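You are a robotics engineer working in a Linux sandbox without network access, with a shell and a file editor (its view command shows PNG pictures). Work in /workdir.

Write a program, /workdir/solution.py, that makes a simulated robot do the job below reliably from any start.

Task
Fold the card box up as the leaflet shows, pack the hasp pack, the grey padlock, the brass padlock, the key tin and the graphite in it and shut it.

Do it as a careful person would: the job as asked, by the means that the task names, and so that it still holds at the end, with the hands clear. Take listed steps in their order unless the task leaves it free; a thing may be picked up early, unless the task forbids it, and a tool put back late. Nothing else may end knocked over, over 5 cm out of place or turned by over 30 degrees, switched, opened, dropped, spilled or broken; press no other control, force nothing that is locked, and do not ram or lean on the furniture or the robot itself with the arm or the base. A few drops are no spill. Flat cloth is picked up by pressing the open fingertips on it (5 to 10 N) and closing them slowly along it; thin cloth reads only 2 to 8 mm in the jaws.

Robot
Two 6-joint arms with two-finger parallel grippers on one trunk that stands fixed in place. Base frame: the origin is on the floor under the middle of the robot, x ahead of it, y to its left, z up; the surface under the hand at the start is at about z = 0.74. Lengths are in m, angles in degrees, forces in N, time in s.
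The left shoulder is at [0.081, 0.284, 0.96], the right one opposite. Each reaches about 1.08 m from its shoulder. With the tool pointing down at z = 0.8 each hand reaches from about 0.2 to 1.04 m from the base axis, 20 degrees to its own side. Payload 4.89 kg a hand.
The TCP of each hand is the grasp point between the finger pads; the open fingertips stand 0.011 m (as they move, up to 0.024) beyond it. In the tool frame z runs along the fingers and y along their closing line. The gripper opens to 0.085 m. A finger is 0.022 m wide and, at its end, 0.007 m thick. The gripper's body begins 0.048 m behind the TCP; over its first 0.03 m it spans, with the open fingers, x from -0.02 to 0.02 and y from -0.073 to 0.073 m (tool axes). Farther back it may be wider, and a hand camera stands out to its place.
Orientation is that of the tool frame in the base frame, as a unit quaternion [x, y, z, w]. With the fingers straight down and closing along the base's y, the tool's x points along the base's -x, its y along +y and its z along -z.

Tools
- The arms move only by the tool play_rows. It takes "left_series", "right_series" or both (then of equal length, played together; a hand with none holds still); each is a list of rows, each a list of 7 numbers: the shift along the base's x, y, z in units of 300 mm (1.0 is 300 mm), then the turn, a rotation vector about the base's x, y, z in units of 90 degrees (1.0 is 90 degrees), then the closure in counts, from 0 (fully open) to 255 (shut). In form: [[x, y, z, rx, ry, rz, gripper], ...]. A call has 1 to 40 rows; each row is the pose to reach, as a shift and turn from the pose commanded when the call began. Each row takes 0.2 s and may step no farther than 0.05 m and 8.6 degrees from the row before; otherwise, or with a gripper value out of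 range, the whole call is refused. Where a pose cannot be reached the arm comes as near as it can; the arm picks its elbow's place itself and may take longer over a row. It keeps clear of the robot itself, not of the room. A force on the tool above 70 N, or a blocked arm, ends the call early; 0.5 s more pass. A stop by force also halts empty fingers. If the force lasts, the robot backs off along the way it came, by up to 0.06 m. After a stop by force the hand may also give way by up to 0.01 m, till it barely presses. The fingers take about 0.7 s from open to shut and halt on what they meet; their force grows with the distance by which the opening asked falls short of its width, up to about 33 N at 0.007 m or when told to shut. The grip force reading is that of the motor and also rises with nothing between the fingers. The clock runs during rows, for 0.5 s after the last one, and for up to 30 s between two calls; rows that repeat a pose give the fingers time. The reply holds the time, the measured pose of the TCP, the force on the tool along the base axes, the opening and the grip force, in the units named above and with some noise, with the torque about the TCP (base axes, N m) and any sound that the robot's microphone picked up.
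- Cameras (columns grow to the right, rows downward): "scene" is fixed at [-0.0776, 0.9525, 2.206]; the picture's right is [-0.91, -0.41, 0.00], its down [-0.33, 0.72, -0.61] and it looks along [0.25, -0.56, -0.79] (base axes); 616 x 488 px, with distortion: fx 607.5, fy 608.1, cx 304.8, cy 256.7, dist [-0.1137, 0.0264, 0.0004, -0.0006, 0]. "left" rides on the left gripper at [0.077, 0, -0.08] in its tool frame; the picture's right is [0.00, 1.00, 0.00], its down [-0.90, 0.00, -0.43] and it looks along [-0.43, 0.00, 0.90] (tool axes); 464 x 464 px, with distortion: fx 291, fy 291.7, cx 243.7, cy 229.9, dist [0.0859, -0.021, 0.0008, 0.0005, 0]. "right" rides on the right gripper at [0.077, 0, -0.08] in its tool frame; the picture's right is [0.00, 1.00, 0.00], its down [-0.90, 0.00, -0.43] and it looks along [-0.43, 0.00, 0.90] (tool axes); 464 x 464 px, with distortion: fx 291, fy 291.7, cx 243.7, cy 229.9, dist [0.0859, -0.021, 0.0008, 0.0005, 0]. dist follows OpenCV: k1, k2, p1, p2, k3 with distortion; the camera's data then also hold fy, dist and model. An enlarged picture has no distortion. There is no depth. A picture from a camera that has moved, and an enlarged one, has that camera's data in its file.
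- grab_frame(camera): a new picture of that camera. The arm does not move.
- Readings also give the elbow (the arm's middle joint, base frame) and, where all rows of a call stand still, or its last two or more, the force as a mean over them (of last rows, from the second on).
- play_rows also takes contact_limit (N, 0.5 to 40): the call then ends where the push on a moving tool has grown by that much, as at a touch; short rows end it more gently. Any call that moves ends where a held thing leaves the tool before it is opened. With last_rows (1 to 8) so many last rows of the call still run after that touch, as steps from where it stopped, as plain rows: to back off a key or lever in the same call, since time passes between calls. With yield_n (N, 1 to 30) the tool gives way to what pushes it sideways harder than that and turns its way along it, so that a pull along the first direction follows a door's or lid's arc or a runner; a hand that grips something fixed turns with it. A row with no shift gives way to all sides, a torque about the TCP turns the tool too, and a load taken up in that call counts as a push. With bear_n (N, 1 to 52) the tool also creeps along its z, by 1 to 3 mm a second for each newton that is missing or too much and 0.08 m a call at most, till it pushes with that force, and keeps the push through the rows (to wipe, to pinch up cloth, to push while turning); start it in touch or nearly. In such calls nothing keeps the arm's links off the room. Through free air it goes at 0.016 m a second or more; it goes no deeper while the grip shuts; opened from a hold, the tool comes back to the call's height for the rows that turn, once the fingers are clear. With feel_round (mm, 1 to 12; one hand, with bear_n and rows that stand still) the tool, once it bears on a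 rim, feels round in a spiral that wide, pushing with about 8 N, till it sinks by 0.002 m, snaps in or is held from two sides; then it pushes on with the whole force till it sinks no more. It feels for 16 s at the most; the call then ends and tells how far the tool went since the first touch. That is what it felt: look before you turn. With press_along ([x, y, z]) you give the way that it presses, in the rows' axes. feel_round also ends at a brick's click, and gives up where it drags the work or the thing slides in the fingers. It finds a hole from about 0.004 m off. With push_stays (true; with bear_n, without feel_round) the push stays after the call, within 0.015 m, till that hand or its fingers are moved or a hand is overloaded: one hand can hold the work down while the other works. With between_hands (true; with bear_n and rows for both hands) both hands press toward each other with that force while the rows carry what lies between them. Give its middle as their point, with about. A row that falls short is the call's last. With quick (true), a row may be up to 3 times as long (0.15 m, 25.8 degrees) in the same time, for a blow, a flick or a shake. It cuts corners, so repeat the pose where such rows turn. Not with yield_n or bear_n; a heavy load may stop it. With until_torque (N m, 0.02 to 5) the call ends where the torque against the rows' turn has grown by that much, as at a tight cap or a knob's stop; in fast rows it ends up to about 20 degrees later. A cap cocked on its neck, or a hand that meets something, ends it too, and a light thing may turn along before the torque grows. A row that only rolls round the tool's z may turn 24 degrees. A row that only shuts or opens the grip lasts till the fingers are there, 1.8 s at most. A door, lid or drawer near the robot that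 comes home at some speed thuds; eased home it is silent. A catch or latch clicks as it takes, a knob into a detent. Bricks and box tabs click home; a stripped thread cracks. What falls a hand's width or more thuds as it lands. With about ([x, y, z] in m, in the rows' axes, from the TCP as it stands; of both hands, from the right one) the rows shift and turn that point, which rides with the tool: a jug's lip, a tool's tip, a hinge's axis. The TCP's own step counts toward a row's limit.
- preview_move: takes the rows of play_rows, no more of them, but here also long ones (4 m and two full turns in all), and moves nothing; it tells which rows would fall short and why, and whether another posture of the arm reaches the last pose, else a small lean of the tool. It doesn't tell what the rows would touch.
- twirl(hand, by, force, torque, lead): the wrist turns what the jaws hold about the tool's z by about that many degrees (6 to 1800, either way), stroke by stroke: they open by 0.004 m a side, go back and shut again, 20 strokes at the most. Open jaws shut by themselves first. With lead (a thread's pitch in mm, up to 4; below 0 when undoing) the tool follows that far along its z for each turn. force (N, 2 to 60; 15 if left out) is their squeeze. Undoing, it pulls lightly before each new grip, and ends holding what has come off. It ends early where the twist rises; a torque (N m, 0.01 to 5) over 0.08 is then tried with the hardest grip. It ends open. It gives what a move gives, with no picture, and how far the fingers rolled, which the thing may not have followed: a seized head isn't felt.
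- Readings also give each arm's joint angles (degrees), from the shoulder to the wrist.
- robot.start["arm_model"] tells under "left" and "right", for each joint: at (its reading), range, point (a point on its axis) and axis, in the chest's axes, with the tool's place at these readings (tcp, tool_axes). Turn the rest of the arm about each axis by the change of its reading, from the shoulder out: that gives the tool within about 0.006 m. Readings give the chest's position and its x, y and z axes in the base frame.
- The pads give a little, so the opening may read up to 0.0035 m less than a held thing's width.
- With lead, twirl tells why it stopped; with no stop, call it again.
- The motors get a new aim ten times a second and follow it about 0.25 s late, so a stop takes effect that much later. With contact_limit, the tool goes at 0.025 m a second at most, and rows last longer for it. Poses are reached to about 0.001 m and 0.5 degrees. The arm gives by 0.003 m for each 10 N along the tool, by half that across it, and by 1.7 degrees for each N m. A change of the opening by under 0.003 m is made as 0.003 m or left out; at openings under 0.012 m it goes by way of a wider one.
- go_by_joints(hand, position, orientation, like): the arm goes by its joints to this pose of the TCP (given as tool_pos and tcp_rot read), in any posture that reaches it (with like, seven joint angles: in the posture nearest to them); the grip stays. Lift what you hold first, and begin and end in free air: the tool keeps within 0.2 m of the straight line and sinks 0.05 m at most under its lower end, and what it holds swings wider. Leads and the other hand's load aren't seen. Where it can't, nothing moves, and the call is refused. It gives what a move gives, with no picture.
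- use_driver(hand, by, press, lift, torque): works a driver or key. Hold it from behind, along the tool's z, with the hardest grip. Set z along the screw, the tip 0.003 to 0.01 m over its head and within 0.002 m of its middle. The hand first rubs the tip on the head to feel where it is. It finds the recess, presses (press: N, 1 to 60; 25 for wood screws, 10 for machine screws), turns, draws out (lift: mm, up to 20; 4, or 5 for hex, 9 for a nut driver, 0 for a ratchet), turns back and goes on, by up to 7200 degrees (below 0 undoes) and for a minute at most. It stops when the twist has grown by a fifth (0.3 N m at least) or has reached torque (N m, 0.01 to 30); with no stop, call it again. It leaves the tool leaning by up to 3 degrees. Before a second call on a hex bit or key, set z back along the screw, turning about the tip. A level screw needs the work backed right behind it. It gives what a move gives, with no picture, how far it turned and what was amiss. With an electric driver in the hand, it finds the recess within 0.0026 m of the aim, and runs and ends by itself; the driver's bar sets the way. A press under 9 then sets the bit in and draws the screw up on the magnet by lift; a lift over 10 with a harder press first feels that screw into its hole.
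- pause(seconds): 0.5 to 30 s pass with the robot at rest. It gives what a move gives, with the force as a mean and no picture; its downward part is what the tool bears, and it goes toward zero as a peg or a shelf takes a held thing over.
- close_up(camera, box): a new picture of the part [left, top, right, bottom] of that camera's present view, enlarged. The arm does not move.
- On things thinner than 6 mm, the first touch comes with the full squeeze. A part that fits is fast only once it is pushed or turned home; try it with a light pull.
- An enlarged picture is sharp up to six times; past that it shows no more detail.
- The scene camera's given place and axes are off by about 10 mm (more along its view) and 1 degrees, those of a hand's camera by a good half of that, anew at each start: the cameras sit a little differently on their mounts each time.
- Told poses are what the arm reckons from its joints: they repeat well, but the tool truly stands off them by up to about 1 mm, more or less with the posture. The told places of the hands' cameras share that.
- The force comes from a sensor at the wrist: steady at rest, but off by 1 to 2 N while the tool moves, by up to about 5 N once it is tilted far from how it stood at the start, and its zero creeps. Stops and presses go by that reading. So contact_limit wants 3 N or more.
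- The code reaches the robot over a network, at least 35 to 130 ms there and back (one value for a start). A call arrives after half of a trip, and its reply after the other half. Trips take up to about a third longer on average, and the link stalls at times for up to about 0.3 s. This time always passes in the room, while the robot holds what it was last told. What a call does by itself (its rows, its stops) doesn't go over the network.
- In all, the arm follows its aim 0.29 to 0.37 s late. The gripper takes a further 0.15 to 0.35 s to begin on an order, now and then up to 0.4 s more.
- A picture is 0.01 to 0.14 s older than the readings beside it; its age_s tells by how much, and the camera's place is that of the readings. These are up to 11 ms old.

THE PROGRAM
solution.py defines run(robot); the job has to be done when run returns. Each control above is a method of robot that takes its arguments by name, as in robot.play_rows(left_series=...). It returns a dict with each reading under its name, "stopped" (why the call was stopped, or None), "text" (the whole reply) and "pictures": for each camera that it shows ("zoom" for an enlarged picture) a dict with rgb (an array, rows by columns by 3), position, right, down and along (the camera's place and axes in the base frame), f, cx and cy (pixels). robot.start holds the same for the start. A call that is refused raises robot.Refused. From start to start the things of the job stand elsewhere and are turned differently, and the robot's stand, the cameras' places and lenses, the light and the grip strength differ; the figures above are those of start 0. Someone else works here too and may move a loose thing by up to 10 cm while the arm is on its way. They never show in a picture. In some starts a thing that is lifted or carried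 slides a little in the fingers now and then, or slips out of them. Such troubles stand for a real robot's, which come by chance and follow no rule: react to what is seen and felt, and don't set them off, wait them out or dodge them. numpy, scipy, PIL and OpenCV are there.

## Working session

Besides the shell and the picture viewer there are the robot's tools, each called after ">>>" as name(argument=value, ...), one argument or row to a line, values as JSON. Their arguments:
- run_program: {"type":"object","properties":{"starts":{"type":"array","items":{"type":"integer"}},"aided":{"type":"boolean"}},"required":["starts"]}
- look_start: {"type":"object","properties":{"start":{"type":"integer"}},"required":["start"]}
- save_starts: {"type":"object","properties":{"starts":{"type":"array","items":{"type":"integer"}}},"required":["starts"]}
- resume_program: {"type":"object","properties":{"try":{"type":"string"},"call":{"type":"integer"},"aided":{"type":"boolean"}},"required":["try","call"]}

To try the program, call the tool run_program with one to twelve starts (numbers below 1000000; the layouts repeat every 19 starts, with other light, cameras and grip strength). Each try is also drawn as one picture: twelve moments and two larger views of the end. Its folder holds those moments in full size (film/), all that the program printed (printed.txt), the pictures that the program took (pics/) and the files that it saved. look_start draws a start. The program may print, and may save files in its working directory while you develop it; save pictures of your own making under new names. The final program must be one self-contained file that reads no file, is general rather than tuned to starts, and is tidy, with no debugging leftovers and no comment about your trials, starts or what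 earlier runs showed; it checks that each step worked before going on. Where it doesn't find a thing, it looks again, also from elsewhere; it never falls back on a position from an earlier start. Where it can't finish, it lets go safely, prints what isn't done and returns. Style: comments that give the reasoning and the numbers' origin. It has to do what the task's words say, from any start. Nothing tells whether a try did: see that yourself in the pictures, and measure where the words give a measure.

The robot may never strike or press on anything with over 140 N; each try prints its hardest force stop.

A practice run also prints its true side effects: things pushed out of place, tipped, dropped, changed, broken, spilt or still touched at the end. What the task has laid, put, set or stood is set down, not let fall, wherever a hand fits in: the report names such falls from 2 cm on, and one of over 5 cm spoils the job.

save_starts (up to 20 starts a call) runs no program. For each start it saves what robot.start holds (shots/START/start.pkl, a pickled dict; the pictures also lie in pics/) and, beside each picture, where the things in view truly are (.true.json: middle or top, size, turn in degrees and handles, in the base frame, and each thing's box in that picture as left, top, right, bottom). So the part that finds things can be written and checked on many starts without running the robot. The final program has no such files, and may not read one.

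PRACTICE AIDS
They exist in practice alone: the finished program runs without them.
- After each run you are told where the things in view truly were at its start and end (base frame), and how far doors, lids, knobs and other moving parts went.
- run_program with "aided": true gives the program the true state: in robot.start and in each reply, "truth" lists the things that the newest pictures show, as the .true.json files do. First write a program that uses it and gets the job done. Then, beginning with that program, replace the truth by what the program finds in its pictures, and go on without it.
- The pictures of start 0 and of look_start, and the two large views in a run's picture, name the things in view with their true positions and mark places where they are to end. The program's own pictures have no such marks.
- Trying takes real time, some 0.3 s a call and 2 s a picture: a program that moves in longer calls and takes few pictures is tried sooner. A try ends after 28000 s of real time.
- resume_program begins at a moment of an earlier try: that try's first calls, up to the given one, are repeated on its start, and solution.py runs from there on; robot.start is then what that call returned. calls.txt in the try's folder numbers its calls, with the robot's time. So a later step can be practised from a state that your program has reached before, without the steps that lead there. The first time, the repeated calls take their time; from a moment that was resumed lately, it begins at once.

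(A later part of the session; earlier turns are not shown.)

```bash
cd /workdir && cat src/c_box.py src/d_eyes.py
```

```text
def band(*rows):
    """An outline that is symmetric in x, from its (half width, y) rows."""
    return [(x, y) for x, y in rows] + [(-x, y) for x, y in rows[::-1]]


# The flat blank, measured in the box's frame. For each panel: the panel that it hangs on, a point on its
# crease, the way out from that crease, and its outline. The card is 3 mm thick and bends about its middle.
CARD = 3.0
PANELS = {
    "floor": (None, (0, 0), (0, 1), band((101.3, -89), (101.3, 89))),
    "front wall": ("floor", (0, 89), (0, 1), band((102.5, 89), (102.5, 137.9))),
    "wall top": ("front wall", (0, 137.9), (0, 1), band((100, 137.9), (99.6, 144.7))),
    "inner wall": ("wall top", (0, 144.7), (0, 1), band((99.6, 144.7), (96.5, 193))),
    "back wall": ("floor", (0, -89), (0, -1), band((102.5, -138.4), (102.5, -89))),
    "lid": ("back wall", (0, -138.4), (0, -1), band((97.5, -307), (97.5, -138.4))),
    "tuck": ("lid", (0, -307), (0, -1), band((80.5, -348), (92.5, -307))),
}
SIDES = {"far": 1, "near": -1}
PANELS.update({
    f"{side} {name}": (parent.format(side), np.multiply(point, (s, 1)), np.multiply(out, (s, 1)),
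                       np.multiply(outline, (s, 1)))
    for side, s in SIDES.items() for name, parent, point, out, outline in (
        ("side", "floor", (101.3, 0), (1, 0), [(101.3, -86), (150.8, -86), (150.8, 86), (101.3, 86)]),
        ("front ear", "{} side", (0, 86), (0, 1), [(104, 86), (149, 86), (149, 125), (139, 146), (104, 146)]),
        ("back ear", "{} side", (0, -86), (0, -1), [(104, -86), (149, -86), (149, -123), (139, -143), (104, -143)]),
        ("wing", "lid", (97.5, 0), (1, 0), [(97.5, -144.5), (108, -148), (120, -159.5), (130, -173.5),
                                            (138.3, -191), (138.3, -285), (97.5, -301)]))})


def folded(angles):
    """Each panel's corners (face, corner, xyz) in the box's frame, with the creases at these angles."""
    moves, corners = {None: (np.eye(3), np.zeros(3))}, {}
    for name, (parent, point, out, outline) in PANELS.items():
        R, t = moves[parent]
        pivot = np.array([*point, CARD / 2])
        bent = R @ turn(np.array([out[1], -out[0], 0]) * np.radians(angles.get(name, 0)))
        moves[name] = bent, R @ pivot + t - bent @ pivot
        flat = np.array([[(x, y, z) for x, y in outline] for z in (0, CARD)])
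        corners[name] = flat @ bent.T + moves[name][1]
    return corners


class Frame:
    """The box's own frame: origin on the table under the middle of its floor, y toward the front wall
    and x toward the side that is farther from the robot. The blank is symmetric in x, so a blank that
    lies turned round simply gets a mirrored frame."""

    def __init__(self, x, y, heading, mirrored=None):
        self.origin, self.heading = np.array([x, y, TABLE]), heading
        front = np.array([*ray(heading), 0])
        self.mirrored = bool(front[1] < 0) if mirrored is None else mirrored
        self.axes = np.array([np.cross(front, UP) * (-1 if self.mirrored else 1), front, UP])

    def moved(self, dx, dy, degrees):
        return Frame(*(self.origin[:2] + (dx, dy)), self.heading + np.radians(degrees), self.mirrored)

    def point(self, p):
        return self.origin + np.asarray(p, float) @ self.axes

    def vector(self, v):
        return np.asarray(v, float) @ self.axes

    def local(self, p):
        return (np.asarray(p, float) - self.origin) @ self.axes.T

    def adopt(self, pose, old):
        """The pose that stands to this frame as `pose` does to the frame `old`."""
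        return Pose(self.point(old.local(pose.p)), turn(UP * (self.heading - old.heading)) @ pose.R, pose.gap)

    def pose(self, tip, camera, lean=(0, 0), gap=0):
        """The pose with the middle of the fingertips at `tip`, the hand leaning toward x and y by
        `lean` (degrees) and its camera on the side `camera`."""
        fingers = -self.vector([*np.tan(np.radians(lean)), 1])
        R = axes(fingers, self.vector([*camera, 0]))
        return Pose(self.point(tip) - R[:, 2] * tip_reach(gap), R, gap)


class Camera:
    """What is learnt about a hand camera: the error of its mount (mm and degrees) and its colour cast."""

    def __init__(self):
        self.mount, self.gains = np.zeros(6), np.ones(3, np.float32)


class View:
    """One picture of a hand camera. Colours are judged by their shares of blue and green against red,
    which shade and exposure leave alone: blue is 0.2 of red on the wooden table, 0.6 on card, 1 on paper."""
    CARD_TINT = np.array([1, 0.82, 0.6])

    def __init__(self, picture, camera):
        self.picture, self.camera, self.mount = picture, camera, camera.mount
        self.rgb = np.asarray(picture["rgb"], np.float32) * camera.gains
        red, green, blue = np.moveaxis(cv2.GaussianBlur(self.rgb, (0, 0), 0.7) + 4, 2, 0)
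        self.red, self.green, self.blue = red, green / red, blue / red
        warm = (red > 30) & (self.blue < 0.78) & (self.green < 0.95)
        self.card = np.where(warm, np.clip((self.blue - 0.4) / 0.1, -1, 1), 0).astype(np.float32)
        # The open fingers fill the picture's two lower corners.
        rows, columns = np.indices(red.shape)
        self.free = (rows < picture["cy"] + 45) | (abs(columns - picture["cx"]) < 90)

    def cast(self, box):
        """The gains that give the flat blank the card's usual tint."""
        on = (self.cover(box, folded({})) > 0) & (self.card > 0)
        return self.CARD_TINT / (1, np.median(self.green[on]), np.median(self.blue[on]))

    def station(self, mount=None):
        """The camera's place and axes (rows), put right by the error of its mount (mm and degrees)."""
        mount = self.mount if mount is None else mount
        told = np.array([self.picture[key] for key in ("right", "down", "along")])
        return np.array(self.picture["position"]) * 1000 + mount[:3] @ told, turn(np.radians(mount[3:])) @ told

    def pixels(self, points, mount=None):
        place, camera = self.station(mount)
        x, y, z = np.moveaxis((points - place) @ camera.T, -1, 0)
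        # What lies beside or behind the camera is put well outside the picture.
        z = np.maximum(z, np.hypot(x, y) / 1.6 + 1e-6)
        x, y = x / z, y / z
        k1, k2, p1, p2, k3 = self.picture["dist"]
        r2 = x * x + y * y
        scale = 1 + r2 * (k1 + r2 * (k2 + r2 * k3))
        u = x * scale + 2 * p1 * x * y + p2 * (r2 + 2 * x * x)
        v = y * scale + 2 * p2 * x * y + p1 * (r2 + 2 * y * y)
        return np.stack([u * self.picture["f"] + self.picture["cx"], v * self.picture["fy"] + self.picture["cy"]], -1)

    @staticmethod
    def read(image, pixels):
        """The image's values at these pixels (rows, columns, 2); 0 outside the picture."""
        return cv2.remap(image.astype(np.float32), pixels.astype(np.float32), None, cv2.INTER_LINEAR)

    def cover(self, box, corners, fine=1):
        """Where the box would show in this picture."""
        mask = np.zeros(np.multiply(self.card.shape, fine), np.uint8)
        for panel in corners.values():
            rim = np.linspace(panel, np.roll(panel, -1, 1), 4).reshape(-1, 3)
            outline = (self.pixels(box.point(rim)) + 0.5) * fine - 0.5
            cv2.fillConvexPoly(mask, cv2.convexHull(np.round(outline * 16).astype(np.int32)), 1, shift=4)
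        return mask


class Plan:
    """A square grid on a level plane, to lay pictures out as seen from straight above."""

    def __init__(self, centre, half, cell, height=TABLE):
        self.corner, self.cell = np.subtract(centre[:2], half), cell
        steps = np.arange(0, 2 * half, cell)
        x, y = np.meshgrid(self.corner[0] + steps, self.corner[1] + steps)
        self.points = np.stack([x, y, np.full(x.shape, height)], -1)

    def draw(self, view, image):
        return view.read(image, view.pixels(self.points))

    def best(self, evidence, stamps):
        """The (score, place, key) of the stamp that gathers the most evidence. Stamps have their origin
        in the middle."""
        found = []
        for key, stamp in stamps:
            _, score, _, cell = cv2.minMaxLoc(cv2.filter2D(evidence, -1, stamp, borderType=cv2.BORDER_CONSTANT))
            found.append((score, self.corner + np.array(cell) * self.cell, key))
        return max(found, key=lambda item: item[0])

    def stamp(self, outlines, half):
        """Convex outlines (mm about the origin) as an image."""
        middle = int(half / self.cell)
        image = np.zeros((2 * middle + 1,) * 2, np.float32)
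        for outline in outlines:
            cells = np.round((np.asarray(outline) / self.cell + middle) * 16).astype(np.int32)
            cv2.fillConvexPoly(image, cv2.convexHull(cells), 1, shift=4)
        return image


def search_box(views, box, angles, swing):
    """The box's rough place: its shape, as the first view's camera would see it on the table, is tried
    everywhere and turned by up to `swing` degrees."""
    plan = Plan(box.origin, 520, 5)
    evidence = np.clip(sum(plan.draw(view, view.card) for view in views), -1, 1)
    eye, corners = views[0].station()[0], folded(angles)

    def shadow(frame, panel):
        rays = frame.point(panel.reshape(-1, 3)) - eye
        return (eye + rays * (TABLE - eye[2]) / rays[:, 2:] - frame.origin)[:, :2]

    frames = [box.moved(0, 0, degrees) for degrees in np.arange(-swing, swing + 1, 3)]
    _, place, frame = plan.best(evidence, ((f, plan.stamp([shadow(f, p) for p in corners.values()], 420))
                                           for f in frames))
    return Frame(*place, frame.heading, box.mirrored)


def rim_points(corners):
    """Points all round each panel (face, point, xyz), with each edge's direction and its panel's middle."""
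    points, along, middles = [], [], []
    for name, panel in corners.items():
        outline = np.array(PANELS[name][3])
        for i in range(len(outline)):
            count = int(np.linalg.norm(outline[i] - outline[i - 1]) / 7)
            share = (np.arange(1, count) / max(count, 1))[None, :, None]
            points.append(panel[:, i - 1, None] + share * (panel[:, i] - panel[:, i - 1])[:, None])
            along += [unit(panel[0, i] - panel[0, i - 1])] * share.size
            middles += [panel.mean((0, 1))] * share.size
    return np.concatenate(points, 1), np.array(along), np.array(middles)


def match_rim(view, box, angles, reach):
    """Pairs the box's outline with the border between card and table, up to `reach` pixels away. Gives the
    points' indices in rim_points, the pixels found and the normals there, and how many points were tried."""
    corners = folded(angles)
    points, along, middles = rim_points(corners)
    faces = view.pixels(box.point(points))
    run = view.pixels(box.point(points[0] + along)) - faces[0]
    normals = run[:, ::-1] * (1, -1) / (np.linalg.norm(run, axis=1, keepdims=True) + 1e-9)
    normals *= np.sign(np.sum(normals * (faces.mean(0) - view.pixels(box.point(middles))), 1))[:, None]
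    face = np.argmax(np.sum(faces * normals, 2), 0)
    at = faces[face, np.arange(len(face))]

    def across(image, offsets):
        return view.read(image, at[:, None] + normals[:, None] * np.asarray(offsets)[:, None])

    outer = across(view.cover(box, corners), [2.5, 4, 6]).max(1) < 0.5
    steps = np.arange(-reach - 3, reach + 3.1, 0.5)
    card, blue = across(view.card, steps), across(view.blue, steps)
    # An edge has card 1.5 to 3 pixels before it and wood as far behind it; of several, the nearest counts.
    last = len(steps) - 12
    before = np.min([card[:, k:k + last] for k in range(4)], 0)
    behind = np.max([card[:, k:k + last] for k in range(9, 13)], 0)
    clean = (before > 0.3) & (behind < -0.3)
    start = np.argmin(np.where(clean, np.abs(steps[6:6 + last]), np.inf), 1)
    window = np.take_along_axis(blue, start[:, None] + np.arange(13), 1)
    inside, outside = window[:, :3].mean(1, keepdims=True), window[:, -3:].mean(1, keepdims=True)
    share = np.clip((window - outside) / np.maximum(inside - outside, 0.05), 0, 1)
    offset = steps[start] + 0.5 * (share.sum(1) - 0.5)
    tried = outer & (np.abs(across(view.card, [-4, 4])).min(1) > 0.3)
    good = np.flatnonzero(outer & clean.any(1))
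    return (face[good], good), (at + normals * offset[:, None])[good], normals[good], np.count_nonzero(tried)


def fit_box(views, box, angles, loose=(), calibrate=False):
    """Fits the box's place, and the angles of the `loose` creases, to its outline in the views. With
    `calibrate` the errors of the cameras' mounts are fitted too. Also gives how many outline points
    agree, and what share that is of those in view."""
    mounts = list({id(view.mount): view.mount for view in views}.values()) if calibrate else []
    # What each unknown may be off by; for a mount it is the stated 5 mm (more along the view) and 0.5 degrees.
    spread = np.r_[10, 10, 3, [10] * len(loose), [5, 5, 8, 0.5, 0.5, 0.5] * len(mounts)]

    def unpack(x):
        bent = {**angles, **{name: angles.get(name, 0) + change for name, change in zip(loose, x[3:])}}
        return box.moved(*x[:3]), bent, dict(zip(map(id, mounts), x[3 + len(loose):].reshape(-1, 6)))

    def misses(x, matches):
        frame, bent, errors = unpack(x)
        points = frame.point(rim_points(folded(bent))[0] if loose else rim)
        return np.concatenate([np.sum((view.pixels(points[index], errors.get(id(view.mount))) - found) * normals, 1)
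                               for view, (index, found, normals, _) in zip(views, matches)])

    x, rim = np.zeros(len(spread)), rim_points(folded(angles))[0]
    for reach in (14, 8, 4, 3):
        matches = [match_rim(view, *unpack(x)[:2], reach) for view in views]
        x = least_squares(lambda x: np.r_[misses(x, matches), 0.5 * x / spread], x, x_scale=spread,
                          loss="cauchy", f_scale=reach / 6, max_nfev=12).x
        for mount in mounts:
            mount[:] = unpack(x)[2][id(mount)]
    agree = np.count_nonzero(np.abs(misses(x, matches)) < 1.5)
    return *unpack(x)[:2], agree, agree / max(sum(match[3] for match in matches), agree, 1)


def scan_crease(views, box, angles, name):
    """The angle of one crease at which the box covers the most card and the least wood. Where the
    pictures cannot tell, the angle stays as it was expected."""
    def score(angle):
        corners = folded({**angles, name: angle})
        covered = sum(view.card[view.cover(box, corners) > 0].sum() for view in views)
        return covered - 3 * abs(angle - angles.get(name, 0))

    return max([angles.get(name, 0), *range(-15, 111, 5)], key=score)


class Room:
    """What the box and the hands have to keep to: the table's top, the leaflet and the green board."""
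    LEAN = np.radians(28)                       # the leaflet leans back by this much
    HEIGHT, DEPTH, WIDTH = 265, 193, 420        # and its stand measures this
    ITEM_TOP = 30                               # the board with the things on it

    def __init__(self, views):
        plan, raised = (Plan((520, -50), 620, 2, TABLE + height) for height in (0, 11))

        def seen(plan, masks):
            union = np.max([plan.draw(view, mask & view.free) > 0.5 for view, mask in zip(views, masks)], 0)
            return cv2.morphologyEx(union.astype(np.uint8), cv2.MORPH_OPEN, np.ones((5, 5))) > 0

        wood = seen(plan, [view.card < -0.5 for view in views])
        card = seen(plan, [view.card > 0.5 for view in views])
        paper = seen(plan, [(view.blue > 0.78) & (view.green < 1.1) & (view.red > 90) for view in views])
        green = seen(raised, [view.green > np.maximum(1.0, view.blue + 0.15) for view in views])
        # The leaflet's foot is where, going away from the robot, table or card gives way to paper.
        foot = plan.points[paper & ~np.roll(paper, 1, 1) & np.roll(wood | card, 5, 1) & np.roll(wood | card, 9, 1)]
        if wood.sum() < 10000 or len(foot) < 50 or green.sum() < 1000:
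            raise Trouble("the table, the leaflet or the board was not found")
        self.top = ConvexHull(plan.points[wood][:, :2]).equations
        _, labels, stats, _ = cv2.connectedComponentsWithStats(green.astype(np.uint8))
        cells = raised.points[labels == 1 + np.argmax(stats[1:, cv2.CC_STAT_AREA])][:, :2]
        middle, size, degrees = cv2.minAreaRect(cells.astype(np.float32))
        self.board, self.board_half = np.array(middle), np.array(size) / 2 + 5
        self.board_axes = ray(np.radians([degrees, degrees + 90])).T
        self.set_leaflet(foot[(foot[:, 0] > plan.points[wood][:, 0].min() + 250) & (self.from_board(foot) > 20), :2])

    def set_leaflet(self, points):
        lines = [(normal, distance) for normal in ray(np.radians(np.arange(-35, 35, 0.5))).T
                 for distance in points[::8] @ normal]
        points = max((points[abs(points @ normal - distance) < 3] for normal, distance in lines), key=len)
        self.back = unit([1, -np.polyfit(points[:, 1], points[:, 0], 1)[0]])
        self.foot = np.mean(points @ self.back) - 4     # the sheet's lower edge stands a little proud
        self.across = np.array([-self.back[1], self.back[0]])
        # An end that was hidden may lie as far out as the leaflet's width allows.
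        low, high = np.percentile(points @ self.across, [1, 99])
        self.ends = min(low, high - self.WIDTH), max(high, low + self.WIDTH)

    def on_table(self, points):
        return -(points[..., :2] @ self.top[:, :2].T + self.top[:, 2]).max(-1)

    def from_leaflet(self, points):
        """Distance from the leaflet's stand; like the next one it errs low and is negative inside."""
        behind, height = points[..., :2] @ self.back - self.foot, points[..., 2] - TABLE
        across = points[..., :2] @ self.across
        return np.max([height * np.sin(self.LEAN) - behind * np.cos(self.LEAN), height - self.HEIGHT,
                       behind - self.DEPTH, self.ends[0] - across, across - self.ends[1]], 0)

    def from_board(self, points):
        beside = (np.abs((points[..., :2] - self.board) @ self.board_axes.T) - self.board_half).max(-1)
        return np.maximum(beside, points[..., 2] - TABLE - self.ITEM_TOP)
```

```bash
cd /workdir && cat src/f_work.py src/dev1.py src/i_run.py tools/build.py tools/lg.py
```

```text
class Worker:
    """Seeing and getting about: what every step of the job needs."""

    def __init__(self, robot):
        self.robot, self.rig = robot, Rig(robot)
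        self.cameras = {hand: Camera() for hand in HANDS}
        self.box = self.room = self.front = self.back = None
        self.bent = {}      # the creases' angles as they are believed to be

    def top(self):
        return max(panel[..., 2].max() for panel in folded(self.bent).values())

    @staticmethod
    def over(pose, height):
        return pose.moved(UP * max(0, TABLE + height - pose.tip[2]))

    def travel(self, goals, height=None):
        """Up, across and down to the goals: together where there is room, else in turn or round each other."""
        height = max(self.top() + 35, 70) if height is None else height
        best, most = None, 0
        for level, aside, order in itertools.product((height, max(height, 300)), (0, 70, 150), (None, HANDS, HANDS[::-1])):
            out = {h: np.array([0, aside if h == "left" else -aside, 0]) for h in goals}
            up = {h: self.over(self.rig.aim[h], level) for h in goals}
            down = {h: [self.over(goal, level), goal] for h, goal in goals.items()}
            stages = [{h: [up[h]] + down[h] for h in goals}]
            if aside:
                stages = [{h: [up[h], up[h].moved(out[h])] for h in goals},
                          {h: [down[h][0].moved(out[h])] for h in goals}, down]
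            if order:
                if len(goals) == 1:
                    continue
                stages = [{h: ways[h]} for ways in stages for h in order]
            try:
                rooms = self.rig.clearance(stages)
            except Trouble:
                continue
            if min(rooms) > most:
                best, most = stages, min(rooms) + 2
            # No way can have more room than there is at its ends.
            if min(rooms) > max(min(20, rooms[0] - 3, rooms[-1] - 3), 0):
                break
        if best is None:
            raise Trouble("no free way was found for the arms")
        for ways in best:
            self.rig.go(ways, rest=1)
        for hand in goals:
            self.rig.settle(hand)

    def stand_clear(self):
        """Lets go of any card, draws the fingers back the way they point and lifts both hands."""
        for hand in HANDS:
            aim = self.rig.aim[hand]
            if aim.tip[2] < TABLE + 250:
                loose = aim.moved(gap=min(self.rig.opening(hand) + 12, 85))
                drawn = loose.moved(-aim.R[:, 2] * 60)
                for way in ([loose, loose], [drawn, self.over(drawn, 260)]):
                    with contextlib.suppress(Trouble):
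                        self.rig.move({hand: way}, step=20, rest=1)
                self.rig.settle(hand)

    @staticmethod
    def eye(spot, height, side=(-1, 0, 0), tilt=20):
        """The open hand's pose that has its camera `height` over `spot`, on that side of the fingers. The
        camera squints at them by 25 degrees, so with a tilt of 20 it looks nearly straight down."""
        R = axes(np.sin(np.radians(tilt)) * np.array(side) - np.cos(np.radians(tilt)) * UP, np.array(side))
        return Pose(np.array([*spot[:2], TABLE + height]) - R @ (77, 0, -80), R, 85)

    def snap(self, hand):
        return View(self.robot.grab_frame(camera=hand)["pictures"][hand], self.cameras[hand])

    def views_from(self, goals, height=None):
        self.travel(goals, height)
        return [self.snap(hand) for hand in goals]

    def overview(self, shift):
        """From 470 mm up the two cameras take in all of the table that the arms can work on."""
        return self.views_from({"right": self.eye((520 + shift, -260 - shift), 470),
                                "left": self.eye((520 + shift, 170 + shift), 470)}, 300)

    def survey(self):
        """Finds the blank, learns the cameras' errors from it and maps the table."""
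        views = [View(self.robot.start["pictures"][hand], self.cameras[hand]) for hand in HANDS]
        for shift in (0, -90, 90):
            views = self.overview(shift) + views
            rough = search_box(views[:2], Frame(500, -150, 0), {}, 180)
            self.box = Frame(*rough.origin[:2], rough.heading)
            self.front, self.back = HANDS[::-1] if self.box.mirrored else HANDS
            # A mount's error turns with the hand and the blank does not, so rolled views tell them apart.
            close = []
            for away, side, tilt in ((230, 1, 0), (110, -1, 20)):
                with contextlib.suppress(Trouble):
                    close += self.views_from({
                        hand: self.eye(self.box.point((0, -77 + e * away, 0)), 410, self.box.vector((0, e * side, 0)), tilt)
                        for hand, e in ((self.front, 1), (self.back, -1))}, 290)
            close += self.views_from(self.look_poses(), 285)
            self.box, _, agree, share = fit_box(views[:2] + close, self.box, {}, calibrate=True)
            log("   survey", agree, round(share, 2), len(close), *[c.mount for c in self.cameras.values()])  # dev
            if share < 0.7 or agree < 400:
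                for camera in self.cameras.values():
                    camera.mount[:] = 0
                continue
            for camera in self.cameras.values():
                camera.gains *= np.mean([view.cast(self.box) for view in close if view.camera is camera], 0)
            views = [View(view.picture, view.camera) for view in views + close]
            with contextlib.suppress(Trouble):
                self.room = Room(views)
                self.rig.obstacles.append(lambda balls: (self.room.from_leaflet(balls[:, :3]) - balls[:, 3]).min())
                self.compare()  # dev
                return
        raise Trouble("the blank, the leaflet or the board was not found")

    def look_poses(self, shift=0):
        """One camera over the box's floor and one over its lid. At that height an arm reaches 730 mm."""
        poses = {}
        for hand, y in ((self.front, 30), (self.back, -250)):
            base = self.rig.arms[hand].base
            out = self.box.point((20 + shift, y, 0))[:2] - base
            poses[hand] = self.eye(base + out * min(1, 730 / np.linalg.norm(out)), 400 - shift)
        return poses

    def aside(self, hand):
        """A pose out of the other hand's way, from which the camera still sees the box."""
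        return self.eye(self.box.origin + (0, 300 if hand == "left" else -300, 0), 400)

    def make_out(self, views, loose=()):
        """Finds the box in the views, and the angles of the creases `loose`. Tells whether it did."""
        fits = []
        for search in (False, True):
            box = search_box(views, self.box, self.bent, 45) if search else self.box
            box, bent, agree, share = fit_box(views, box, self.bent)
            if loose:
                for name in loose * min(len(loose), 2):
                    bent[name] = scan_crease(views, box, bent, name)
                box, bent, agree, share = fit_box(views, box, bent, loose)
            fits.append((agree, share, box, bent))
            if share > 0.85:
                break
        agree, share, box, bent = max(fits, key=lambda fit: fit[0])
        log("   look", [(a, round(s, 2)) for a, s, *_ in fits], {name: round(bent[name]) for name in loose})  # dev
        if agree < 50 or share < 0.6:
            return False
        self.box, self.bent = box, bent
        self.compare()  # dev
        return True

    def look(self, *loose):
        """Looks at the box from above, if need be from other places too."""
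        for shift in (0, -60, 50):
            with contextlib.suppress(Trouble):
                if self.make_out(self.views_from(self.look_poses(shift)), loose):
                    return
        if not self.make_out(self.overview(0), loose):
            raise Trouble("the box was not found")

    def in_place(self):
        """Whether the box is still where it was seen, judged from where the hands are."""
        views = [self.snap(hand) for hand in HANDS]
        box, _, agree, share = fit_box(views, self.box, self.bent)
        moved = np.linalg.norm(box.origin - self.box.origin)
        log("   glance", agree, round(share, 2), self.box.local(box.origin), round(np.degrees(box.heading - self.box.heading), 1))  # dev
        return agree >= 12 and share > 0.55 and moved < 5 and abs(box.heading - self.box.heading) < np.radians(2)

    def arrive(self, goals):
        """Brings the hands to poses at the box. It may be moved while they are on their way, so they stop
        just over it for a glance, and look afresh if that leaves a doubt."""
        def hover():
            self.travel({hand: self.over(goals[hand], max(self.top() + 22, 45)) if hand in goals else self.aside(hand)
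                         for hand in HANDS})

        for doubts in range(4):
            hover()
            if self.in_place():
                break
            before = self.box
            self.look()
            goals = {hand: self.box.adopt(pose, before) for hand, pose in goals.items()}
            if doubts and np.linalg.norm(self.box.origin - before.origin) < 3:
                hover()
                break
        else:
            raise Trouble("the box does not stay in its place")
        self.rig.go({hand: [pose] for hand, pose in goals.items()}, step=15)

    def hold(self, hand, against=(0, 0), newtons=45):
        """Presses the card to the table and keeps pressing. With a friction of 0.4, 45 N stand up to a
        push of 15 N; the hand also leans 7 N into the push that is to come from `against`."""
        aim = self.rig.aim[hand]
        down = aim.moved(-UP * (aim.tip[2] - TABLE + 2))
        self.rig.go({hand: [down]}, step=2)
        pressing = dict(bear_n=newtons, press_along=[0, 0, -1], push_stays=True)
        self.rig.go({hand: [down]}, rest=2, **pressing)
        self.rig.settle(hand)
        # Sideways the arm gives 1 mm for every 3 N.
        excess = self.rig.force(hand) * (1, 1, 0) + 7 * self.box.vector([*against, 0])
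        self.rig.go({hand: [self.rig.aim[hand].moved(excess / 3)]}, rest=1, **pressing)
        self.rig.settle(hand)
        log("   hold", self.box.axes @ self.rig.force(hand), self.box.local(self.rig.measured(hand).tip))  # dev
        if self.rig.force(hand)[2] < newtons / 2:
            raise Trouble("the card is not held down")

    def release(self, hand):
        self.rig.go({hand: [self.rig.aim[hand].moved(UP * 25)]}, step=13, rest=1)
        self.rig.settle(hand)

    def repeat(self, act, done, tries=4):
        """Does `act` until `done` says that it has worked."""
        for attempt in range(tries):
            try:
                act(attempt)
            except Trouble as trouble:
                print("Starting the step again:", trouble)
                self.stand_clear()
            if done():
                return
        raise Trouble(f"it did not work in {tries} attempts")


# ---------------- dev harness ----------------
import pickle, time, base64, traceback, zlib
np.set_printoptions(precision=1,suppress=True,linewidth=200)
LOG=open('log.txt','w')
def log(*a): print(*a,file=LOG,flush=True)
def true_frame(d):
    ps=[];ls=[]
    L={'card box front wall':(0,89),'card box back wall':(0,-89),'card box left side':(101.3,0),'card box right side':(-101.3,0)}
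    for n,l in L.items():
        if n in d: ps.append(d[n]['pivot'][:2]); ls.append(l)
    if 'card box' in d: ps.append(d['card box']['centre'][:2]); ls.append((0,0))
    if 'card box lid' in d and 'card box back wall' in d and abs(d['card box back wall']['now'])<3:
        ps.append(d['card box lid']['pivot'][:2]); ls.append((0,-138.4))
        if abs(d['card box lid']['now'])<3: ps.append(d['card box lid']['centre'][:2]); ls.append((0,-222.7))
    if len(ps)<2: return None
    P=np.array(ps)@[1,1j]*1000; Lc=np.array(ls)@[1,1j]
    r=np.sum((P-P.mean())*np.conj(Lc-Lc.mean())); r/=abs(r); o=P.mean()-r*Lc.mean()
    return Frame(o.real,o.imag,np.angle(r)+np.pi/2)
class Proxy:
    def __init__(s,r):
        s.r=r; s.n=0; s.start=dict(r.start); s.Refused=r.Refused; s.truth={}; s.pics=0; s.kept={}
    def __getattr__(s,k):
        def f(**kw):
            t=getattr(s.r,k)(**kw); s.n+=1
            if k!='grab_frame':
                s.truth={}
                if t.get('stopped'): log('   STOP',t['stopped'][:200])
                if t.get('heard'): log('   HEARD',t['heard'])
            else:
                s.truth.update({x['name']:x for x in t.get('truth') or []})
                s.kept[s.n]=(kw['camera'],{k:v for k,v in t['pictures'][kw['camera']].items() if k!='rgb'},t.get('truth'),s.job.box and dict(s.job.box.__dict__),dict(s.job.bent))
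            return t
        return f
SHORT={'lid':'lid','lid flap':'tuck'}
def angles(job):
    out=[]; known=job.__dict__.setdefault('known',{})
    for n,t in job.robot.truth.items():
        if n.startswith('card box') and 'now' in t:
            m=n[9:]; m=SHORT.get(m) or ''.join(w[0] for w in m.split())
            if abs(t['now']-known.get(m,0))>1.5: out.append(f"{m}={t['now']:.0f}"); known[m]=t['now']
    return ' '.join(out)
def compare(job):
    B=true_frame(job.robot.truth)
    if B is not None:
        log(f"   [{job.rig.reply['clock']:.0f}s #{job.robot.n}] true at",job.box.local(B.origin)[:2],'%.1f'%((np.degrees(B.heading-job.box.heading)+180)%360-180),angles(job))
def show(job,tag,cam):
    g=job.rig
    if SHOW: job.robot.grab_frame(camera=cam)
    log(f"   [{g.reply['clock']:.0f}s #{job.robot.n}]",tag,'FL',job.box.axes@g.force('left'),'FR',job.box.axes@g.force('right'),angles(job))
def compare_item(job,item,found):
    t=job.robot.truth.get(item.name); s=''
    if t and found:
        a=np.radians(t['yaw']+(90 if item.shackle else 0)); c=np.array(t['centre'][:2])*1000-ray(a)*item.shackle/2
        per=360 if item.shackle else 180; e=found[0][:2]-c
        s='err %.1f %.1f %.0f tilt %s'%(e@ray(a),e@ray(a+np.pi/2),0 if item.disc else (np.degrees(found[1]-a)+per/2)%per-per/2,t.get('tilt'))
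    log(f'   #{job.robot.n} spot',item.name,found and (job.box.local(found[0]),round(found[2],2)),s)
Worker.compare,Worker.show,Worker.compare_item=compare,show,compare_item
def dump(job):
    return dict(box=job.box and job.box.__dict__,room=job.room and job.room.__dict__,bent=job.bent,seen=job.seen,cams={h:c.__dict__ for h,c in job.cameras.items()},model=job.robot.start['arm_model'])
def restore(job,st):
    job.box=Frame.__new__(Frame); job.box.__dict__.update(st['box']); job.room=Room.__new__(Room); job.room.__dict__.update(st['room'])
    job.bent,job.seen=dict(st['bent']),dict(st['seen'])
    for h,c in st['cams'].items(): job.cameras[h].__dict__.update(c)
    job.front,job.back=HANDS[::-1] if job.box.mirrored else HANDS
    job.rig.obstacles.append(lambda balls: (job.room.from_leaflet(balls[:, :3]) - balls[:, 3]).min())
def run(robot):
    global print
    robot=Proxy(robot); first=0; t0=time.time()
    print=lambda *a,file=None,flush=None: LOG.write(' '.join(map(str,a))+'\n') and LOG.flush()
    if STATE:
        st=pickle.loads(zlib.decompress(base64.b64decode(STATE))); first=st['step']; robot.n=st['call']
        robot.start={**robot.pause(seconds=0.5),'arm_model':st['model']}
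    job=robot.job=Packer(robot)
    if STATE: restore(job,st)
    try:
        for k,(name,step) in list(enumerate(job.steps()))[first:LAST]:
            pickle.dump({**dump(job),'step':k,'call':robot.n},open(f'state{k}.pkl','wb'))
            log(f"== {k} {name} #{robot.n} {job.rig.reply['clock']:.0f}s real {time.time()-t0:.0f}")
            HOOK(job,k)
            step()
        log('DONE',job.rig.reply['clock'],round(time.time()-t0))
    except Exception:
        log('FAILED',traceback.format_exc()[-700:])
    pickle.dump(robot.kept,open('kept.pkl','wb'))
    job.stand_clear()
def HOOK(job,k): pass


def run(robot):
    job = Packer(robot)
    steps = job.steps()
    try:
        while steps:
            steps[0][1]()
            steps.pop(0)
        print("The box is folded, packed and shut.")
    except (Trouble, robot.Refused) as trouble:
        print(f"Stopped, because {trouble}. Not done: {', '.join(name for name, _ in steps)}.")
    job.stand_clear()
"""build.py [final] [show] [keep] [last=N] [resume=RUN:STEP] [hook=file]"""
import sys,pickle,glob,base64,zlib
o=dict((a.split('=')+[1])[:2] for a in sys.argv[1:])
src=''.join(open(f).read() for f in sorted(glob.glob('/workdir/src/[a-i]_*.py')))
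if 'final' in o:
    src=''.join(l for l in src.splitlines(True) if not l.rstrip().endswith('# dev'))
else:
    src+=open('/workdir/src/dev1.py').read(); state=None
    if 'resume' in o:
        r,k=o['resume'].split(':'); b=open(f'/workdir/runs/{r}/state{k}.pkl','rb').read()
        state=base64.b64encode(zlib.compress(b)).decode(); print('resume',r,'call',pickle.loads(b)['call'])
    src+=f"SHOW={'show' in o}\nKEEP={'keep' in o}\nLAST={int(o.get('last',99))}\nSTATE={state!r}\n"
    if 'hook' in o: src+=open(o['hook']).read()
compile(src,'s','exec')
open('/workdir/solution.py','w').write(src); print(len(src.splitlines()),'lines')
import sys,re
run=sys.argv[1]; a,b=(int(x) for x in (sys.argv[2:4]+['0','99'][len(sys.argv[2:4]):])); on=False; n=0
for l in open(f'/workdir/runs/{run}/log.txt'):
    if l.startswith('=='): on=a<=int(l.split()[1])<=b
    l=re.sub(r'np\.\w+\(([^)]*)\)',r'\1',l.rstrip()); l=l.replace('; the commanded pose is now the measured one','').replace('(the readings are from after the stop)','')
    if 'left the tool' in l and 'row 3' in l: continue
    if 'q' in sys.argv and re.match(r'\s+(glance|look|goal|table|hold|side room)',l): continue
    if on: print(l[:170]); n+=1
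    if n>=int(sys.argv[4] if len(sys.argv)>4 else 80): break
```

```bash
cd /workdir && cat src/g_fold.py
```

```text
def sweep(a, b, step):
    """Angles from a to b degrees, in radians."""
    return np.radians(np.linspace(a, b, int(abs(b - a) / step) + 2))


def lid_point(wall, lid, along, inward=0):
    """The point `along` the lid from its crease and `inward` off it, with the two creases at these angles."""
    wall, total = np.radians([wall, wall + lid])
    out, z = 49.4 * ray(wall) + along * ray(total) + inward * ray(total + np.pi / 2)
    return np.array([0, -89 - out, CARD / 2 + z])


class Folder(Worker):
    """The folds of the leaflet. A crease keeps about 0.6 of the angle that it is bent to, if it is held
    there for some seconds, so each flap is bent far past its place while the other hand holds the card down.

    Flaps are worked with the back of a shut finger, because open fingers curl in under a push. That back is
    5.7 mm off the tool's axis at the tip and steps out to 12.7 mm at 6.5 mm above it."""
    PAD, STEP = 5.7, (12.7, 6.5)

    def flap_poses(self, hinge, out, camera):
        """Gives poses of the shut hand by how far out from the hinge, and how high, its tip is."""
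        def at(outward, height):
            return self.box.pose([*(np.array(hinge) + np.array(out) * outward), height], camera)
        return at

    def pry(self, hand, at, length, start, end=80):
        """Lifts a flap that lies at `start` degrees. The finger stands on the table and pushes the edge with
        15 N, so that friction carries it up along its arc. Gives how far out of place the edge was felt."""
        rig, start = self.rig, start if start > 7 else 0
        out, zero = unit(at(1, 0).p - at(0, 0).p), rig.force(hand)
        span, rise = length * ray(np.radians(start))
        rig.go({hand: [at(length + 9, 3)]}, step=4)
        rig.go({hand: [at(length + 9, -1.5)]}, step=1, rest=1)
        table = -1.5 + max(0.3 * (rig.force(hand) - zero)[2], 0.5)      # the arm gives 0.3 mm a newton
        log("   table", round(table, 1), self.box.axes @ (rig.force(hand) - zero))  # dev
        reach = span - 8
        for _ in range(3):
            rig.go({hand: [at(self.PAD + reach, table - 0.5)]}, step=4)
            push = (rig.force(hand) - zero) @ out
            slid = (rig.measured(hand).p - at(self.PAD, 0).p) @ out + 1.5 - span
            log("   push", round(push, 1), round(reach, 1), "slid", round(slid, 1), self.box.axes @ rig.force(hand))  # dev
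            if push > 12.5:
                break
            reach -= min(4, (15 - push) / 1.7)      # finger and arm together give 1 mm for 1.7 N
        if push < 8 and not start:
            raise Trouble("the flap's edge was not felt")
        way = []
        for a in sweep(start + 3, end, 6):
            # From 15 degrees on the flap needs ever less of the push, and the tip moves down its face.
            short = np.interp(np.degrees(a), [15, 50], [span + slid - reach, 3])
            sink = np.interp(np.degrees(a), [10, 50], [0, 5])
            way.append(at(self.PAD + slid + (length - short) * np.cos(a) + 1.5 * np.sin(a),
                          table + (length - 1) * np.sin(a) - sink - rise))
        rig.go({hand: way}, step=8)
        rig.go({hand: [at(length * 0.6, length - 4), at(length + 8, length - 6), at(length + 16, 8)]}, step=12)
        return 0 if start else slid

    def crease(self, hand, at, length, slid, peak, seconds):
        """Pushes a flap that stands at 25 degrees or more over to `peak`, holds it and lets it come back."""
        def pushing(a):
            if a < np.pi / 2:
                return at(*(length * ray(a) + (slid + 13.5, -15)))
            # Past the upright the finger's lowest corner bears on the flap, 11 mm from its edge.
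            normal = ray(a - np.pi / 2)
            corner = min([(-self.PAD, 0), (-self.STEP[0], self.STEP[1])], key=lambda c: normal @ c)
            return at(*((slid, CARD / 2) + (length - 11) * ray(a) + CARD / 2 * normal - corner))

        self.rig.go({hand: [pushing(a) for a in sweep(30, peak, 10)]}, step=12, rest=1)
        self.rig.wait(seconds)
        self.show("peak", hand)  # dev
        self.rig.go({hand: [pushing(a) for a in sweep(peak, 75, 15)] + [at(length * 0.5 + 18, length + 12)]}, step=12)

    def fold(self, name, hand, along, camera, holding, peak, least):
        """Folds a flap, with the finger `along` its crease, until it stays at `least` degrees."""
        _, hinge, out, outline = PANELS[name]
        length = np.max(np.subtract(outline, hinge) @ out)
        at = self.flap_poses(hinge + along * np.abs(out)[::-1], out, camera)
        holder = HANDS[hand == "left"]

        def act(attempt):
            angle = self.bent.get(name, 0)
            self.arrive({hand: at(length + 9, 10), holder: self.box.pose(*holding)})
            self.hold(holder, out)
            slid = self.pry(hand, at, length, angle) if angle < 25 else 0
            self.bent[name] = 0.58 * peak
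            self.crease(hand, at, length, slid, peak + (angle >= 25) * 5 * attempt, 10)
            self.release(holder)

        def done():
            self.look(name)
            return self.bent[name] >= least

        self.repeat(act, done)

    def hand_for(self, side):
        """The hand that works a flap on this side, and which way along the box's y its arm is. The left arm
        cannot reach all of the far side, and the near side lies too close to the right arm's base."""
        hand = "right" if side == "far" else "left"
        return hand, 1 if hand == self.front else -1

    def sides(self):
        """The side with more room goes first. It is then a handle to bring the blank to a better place."""
        room = {"far": self.room.from_leaflet(self.box.point((180, 35 * self.hand_for("far")[1], 5))),
                "near": self.room.on_table(self.box.point((-160, 35 * self.hand_for("near")[1], 0))) - 15}
        log("   side room", room)  # dev
        order = sorted(SIDES, key=room.get, reverse=True)
        for side in order:
            s, (hand, d) = SIDES[side], self.hand_for(side)
            # The floor stops the ears, and with them the side, at about 150 degrees.
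            self.fold(f"{side} side", hand, 35 * d, (0, d), ((-38 * s, -50 * d, 10), (0, -d), (0, -18 * d), 50), 156, 76)
            self.bent.update({f"{side} {end} ear": -12 for end in ("front", "back")})
            if side == order[0]:
                self.make_room(side, [f"{order[1]} side", "inner wall", "tuck", "far wing", "near wing"])

    def best_place(self, flaps):
        """The way (frames) to the place that suits these flaps best, clear of the leaflet and the board."""
        room, now = self.room, self.box
        left, right = (self.rig.arms[hand].base for hand in HANDS)
        rim = rim_points(folded(self.bent))[0][0, ::3]
        # Where fingertips will stand beside the flaps; their backs need up to 20 mm more.
        spots = {"inner wall": (0, 202), "tuck": (0, -357)}
        for side, s in SIDES.items():
            d = self.hand_for(side)[1]
            spots.update({f"{side} side": (160 * s, 35 * d), f"{side} wing": (148 * s, -235 + 30 * d)})
        tips = {name: np.array([*spots[name], 0.0]) for name in flaps}
        backs = [tip + 20 * np.array([*PANELS[name][2], 0]) for name, tip in tips.items()]

        def cost(box):
            edge = box.point(np.vstack([rim, *backs]))
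            lack = [8 - room.from_leaflet(edge).min(), 25 - room.from_leaflet(box.point(rim)).min(),
                    25 - room.from_board(edge).min(), 15 - room.on_table(box.point(list(tips.values()))).min()]
            # A hard touch nearer than 345 mm to its base can set an arm shaking.
            lack += [345 - np.linalg.norm(box.point(tips[name])[:2] - right) for name in ("inner wall", "tuck") if name in tips]
            # By the arms' model the left one reaches 860 mm well, and beyond a line its wrist meets the right shoulder.
            if flaps == ["far wing", "near wing"]:
                wing = box.point(tips["near wing"])[:2]
                lack += [np.linalg.norm(wing - left) - 860, 262 - (wing - right) @ (0.86, 0.5)]
            # Squarely before the robot, and a little to the right, both arms reach every part.
            off = np.abs(box.point((0, -77, 0))[:2] - (500, -235)) @ (0.3, 0.15)
            return 10 * np.maximum(lack, 0).sum() + off + 90 * abs(box.axes[1, 0])

        def free(box):
            edge = box.point(rim)
            return min(room.from_leaflet(edge).min(), room.from_board(edge).min())

        if cost(now) < 25:
            return [now]
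        square = np.degrees(np.angle(np.exp(1j * (np.pi / (-2 if now.mirrored else 2) - now.heading))))
        moves = [np.array([x - now.origin[0], y - now.origin[1], square + degrees])
                 for x in range(400, 561, 10) for y in range(-360, -39, 20) for degrees in range(-20, 21, 4)]
        for move in sorted(moves + [np.zeros(3)], key=lambda move: cost(now.moved(*move)) + 15 * move.any()):
            way = [now.moved(*move * share) for share in np.linspace(0, 1, 7 if move.any() else 1)]
            if min(map(free, way)) >= min(free(now) - 1, 8):
                log("   goal", way[-1].origin, round(np.degrees(way[-1].heading)), "move", move, "cost", round(cost(now)), round(cost(way[-1])))  # dev
                return way

    def make_room(self, side, flaps):
        """Slides the box by its standing side to where these flaps can be folded, unless it is there."""
        hand, d = self.hand_for(side)

        def pinch(box, z, gap):
            return box.pose((SIDES[side] * 102.5, 0, z), (0, d), gap=gap)

        def act(attempt):
            self.arrive({hand: pinch(self.box, 25, 34)})
            way = self.best_place(flaps)
            self.rig.go({hand: [pinch(way[0], 25, 0)]}, rest=1)
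            self.rig.go({hand: [pinch(box, 25.5, 0) for box in way]}, step=15, rest=1)
            self.box = way[-1]
            self.rig.go({hand: [pinch(self.box, 25, 34)]}, rest=2)

        def done():
            self.look()
            return np.linalg.norm(self.best_place(flaps)[-1].origin - self.box.origin) < 25

        if len(self.best_place(flaps)) > 1:
            self.repeat(act, done)

    def ears(self, end):
        """The inner finger's back sweeps each ear in, while the outer finger passes outside the side wall.
        The jaws then narrow, so that the pad keeps the wall up while the ear is bent on to 155 degrees."""
        e = 1 if end == "front" else -1
        hand, holder = (self.front, self.back)[::e]
        names = {f"{side} {end} ear": s for side, s in SIDES.items()}

        def jaws(s, inner, outer, y, z=16):
            return self.box.pose((s * (inner + outer) / 2, e * y, z), (0, e), (8 * (s < 0), 0), outer - inner)

        def act(attempt):
            todo = {name: s for name, s in names.items() if self.bent[name] < 55}
            self.arrive({hand: jaws(next(iter(todo.values())), 138, 150, 126),
                         holder: self.box.pose((0, -60 if e > 0 else 35, 10), (0, -e), (0, -12 * e), 60)})
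            self.hold(holder)
            for name, s in todo.items():
                if self.rig.aim[hand].tip[2] > TABLE + 50:
                    self.travel({hand: jaws(s, 138, 150, 126)}, 75)
                self.rig.go({hand: [jaws(s, *a) for a in ((100, 150, 132), (75, 127, 122), (66, 118, 104), (64, 116, 72))]}, step=12)
                self.rig.go({hand: [jaws(s, 77, 104, 66)]}, rest=3)
                self.rig.go({hand: [jaws(s, 77, 104, 48)]}, step=8, rest=1)
                self.show("ear peak", hand)  # dev
                self.rig.go({hand: [jaws(s, *a) for a in ((77, 104, 70), (66, 116, 76), (66, 116, 104), (66, 116, 112, 75))]}, step=14)
                self.bent[name] = 83
            self.release(holder)

        def done():
            self.look(*names)
            return all(self.bent[name] >= 55 for name in names)

        self.repeat(act, done)

    def front_wall(self):
        """Raises the front wall by its free end and rolls that over the ears until its tabs click in."""
        hand, rig = self.front, self.rig
        at = self.flap_poses((0, 141.3), (0, 1), (-1, 0))
        creases = ("front wall", "wall top", "inner wall")

        def jaws(inner, outer):
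            """The pose with the two fingertips at these (y, z)."""
            (y, z), across = np.add(inner, outer) / 2, np.subtract(outer, inner)
            lean = -np.degrees(np.arctan2(across[1], across[0]))
            return self.box.pose((-45, y, z), (-1, 0), (0, lean), np.linalg.norm(across))

        def touch(wall, top, total):
            """Where a fingertip bears on the inner wall, for these angles of the wall, its top and all three."""
            wall, top, total = np.radians([wall, wall + top, total])
            hinge = np.array([89, CARD / 2]) + 48.9 * ray(wall) + 6.8 * ray(top)
            if total < np.radians(95):
                return hinge + 48 * ray(total) + (13.5, -15)
            normal = ray(total - np.pi / 2)
            corner = min([(0, 0), (-self.PAD, 0), (-self.STEP[0], self.STEP[1])], key=lambda c: normal @ c)
            return hinge + 35 * ray(total) + CARD / 2 * normal - corner

        def roll():
            # Each crease takes a share of the bend by its leverage; the shut fingers follow that shape.
            way = [touch(*a) for a in ((0, 10, 40), (3, 15, 60), (10, 20, 78), (20, 22, 94), (35, 23, 115),
                                       (55, 24, 140), (70, 22, 162))]
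            rig.go({hand: [jaws(p, p) for p in [(207, 16)] + way]}, step=10)
            # The inner finger keeps the end down while the outer one opens out behind the wall.
            tip = way[-1] - (4, 0)
            rig.go({hand: [jaws(tip, outer) for outer in ((130, 62), (122, 40), (102.9, 38))]}, step=5, rest=2)
            way = [jaws(touch(90, top, total), (91, z)) for top, total, z in
                   ((22, 182, 36), (22, 197, 32), (22, 215, 28), (25, 232, 24), (32, 247, 20), (45, 260, 17))]
            rig.go({hand: way + [jaws((79.5, 16), (90.5, 16))]}, step=3, rest=3)
            self.bent.update(zip(creases, (90, 92, 88)))
            self.show("rolled", hand)  # dev

        def lock():
            # The pinch leaves the tabs 4 mm above their slots. The other hand presses the wall's top with
            # 40 N (its aim lies 13 mm low, as the arm gives), and they snap in as the pinch eases.
            def top(z):
                return self.box.pose((60, 84, z), (0, -1), (14, -22))

            self.travel({self.back: top(66)}, 75)
            rig.go({self.back: [top(46)]}, step=3, rest=1)
            for z in (38, 37, 35):
                rig.go({hand: [rig.aim[hand].moved(gap=0)]}, rest=2)
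                rig.go({self.back: [top(z)]}, step=3, rest=1)
                rig.go({hand: [rig.aim[hand].moved(gap=11)]}, rest=2)
                self.show(f"press {z} clicks {rig.clicks}", hand)  # dev
                if rig.clicks >= 2:
                    break
            rig.go({hand: [rig.aim[hand].moved(gap=30)]}, rest=3)
            rig.go({hand: [jaws((70, 90), (100, 90))], self.back: [top(90)]}, step=10)

        def act(attempt):
            angle = sum(self.bent.get(name, 0) for name in creases)
            rig.clicks = 0
            self.arrive({hand: at(61, 10), self.back: self.box.pose((0, -60, 10), (0, -1), (0, -12), 60)})
            self.hold(self.back, (0, 1))
            if angle < 25:
                self.pry(hand, at, 52, angle, 85)
            roll()
            self.release(self.back)
            lock()

        def done():
            if not rig.clicks:
                self.bent.update(zip(creases, (50, 15, 50)))
            self.look(*creases[::2] if not rig.clicks else creases[:1])
            return rig.clicks and self.bent["front wall"] > 80

        self.repeat(act, done)
        self.bent.update(zip(creases, (90, 92, 88)))
        self.bent.update({f"{side} {name}": 89 for side in SIDES for name in ("side", "front ear")})

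    def tuck(self):
        """The tuck is the handle to raise the back wall by. It is left at about 67 degrees: from there a
        finger can steer it into the box, where it then bears on the front wall and keeps the lid shut."""
        self.fold("tuck", self.back, 0, (-1, 0), ((0, -175, 10), (0, 1), (0, 20), 60), 112, 55)

    def back_wall(self, end):
        """Swings the back wall upright by the tuck and brings it back to `end` degrees."""
        hand, rig = self.back, self.rig

        def held(wall, lag=0.25, gap=0, depth=18):
            """The pinch on the tuck. The hand turns by the share `lag` less than the wall does."""
            tuck = self.bent["tuck"] - wall * lag
            a = np.radians(tuck)
            tip = lid_point(wall, 0, 168.6 + depth * np.cos(a), depth * np.sin(a)) - (20, 0, 0)
            return self.box.pose(tip, (-1, 0), (0, wall + tuck - 90), gap)

        def swing(a, b, lag):
            return {hand: [held(wall, lag) for wall in np.degrees(sweep(a, b, 10))]}

        def act(attempt):
            start = self.bent.get("back wall", 0)
            self.arrive({hand: held(start, 0, 36, 50), self.front: self.box.pose((0, -10, 16), (0, -1), (0, 35), 60)})
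            self.hold(self.front, newtons=15)
            # The lid's crease takes some of the bend, so the wall is upright at 98 degrees. An arm that
            # has to reach across the box gets less far, and only with its hand steeper.
            peak, lag = next((option for option in ((98, 0.25), (95, 0.35), (88, 0.45), (80, 0.45))
                              if rig.can([swing(start, *option)])), (70, 0.45))
            rig.go({hand: [held(start, 0, 36)]}, step=15)
            rig.go({hand: [held(start, 0)]}, rest=1)
            rig.go(swing(start, peak, lag), step=20, rest=1, carrying=True)
            self.show(f"raised {peak}", hand)  # dev
            raised.append(attempt)
            if end:
                rig.wait(6 + 10 * attempt)
            rig.go(swing(peak, end + 20, lag), step=20)
            rig.go({hand: [held(end, 0)]}, step=20, rest=0 if end else 15)
            rig.go({hand: [held(end, 0, 40)]}, rest=2)
            rig.go({hand: [held(end, 0, 40, 80)]})
            self.bent["back wall"] = end
            self.release(self.front)

        def done():
            self.look("back wall", "tuck")
            return raised and (self.bent["back wall"] > 22 if end else self.bent["back wall"] < 20)

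        raised = []
        self.repeat(act, done)

    def wings(self):
        """The wings have to stand square or a little more, or they meet the sides when the lid comes down."""
        self.make_room("far", ["far wing", "near wing"])
        for side, s in SIDES.items():
            hand, d = self.hand_for(side)
            self.fold(f"{side} wing", hand, -235 + 30 * d, (0, d),
                      ((-25 * s, -232 - 53 * d, 10), (0, -d), (0, -20 * d), 50), 164, 86)
```

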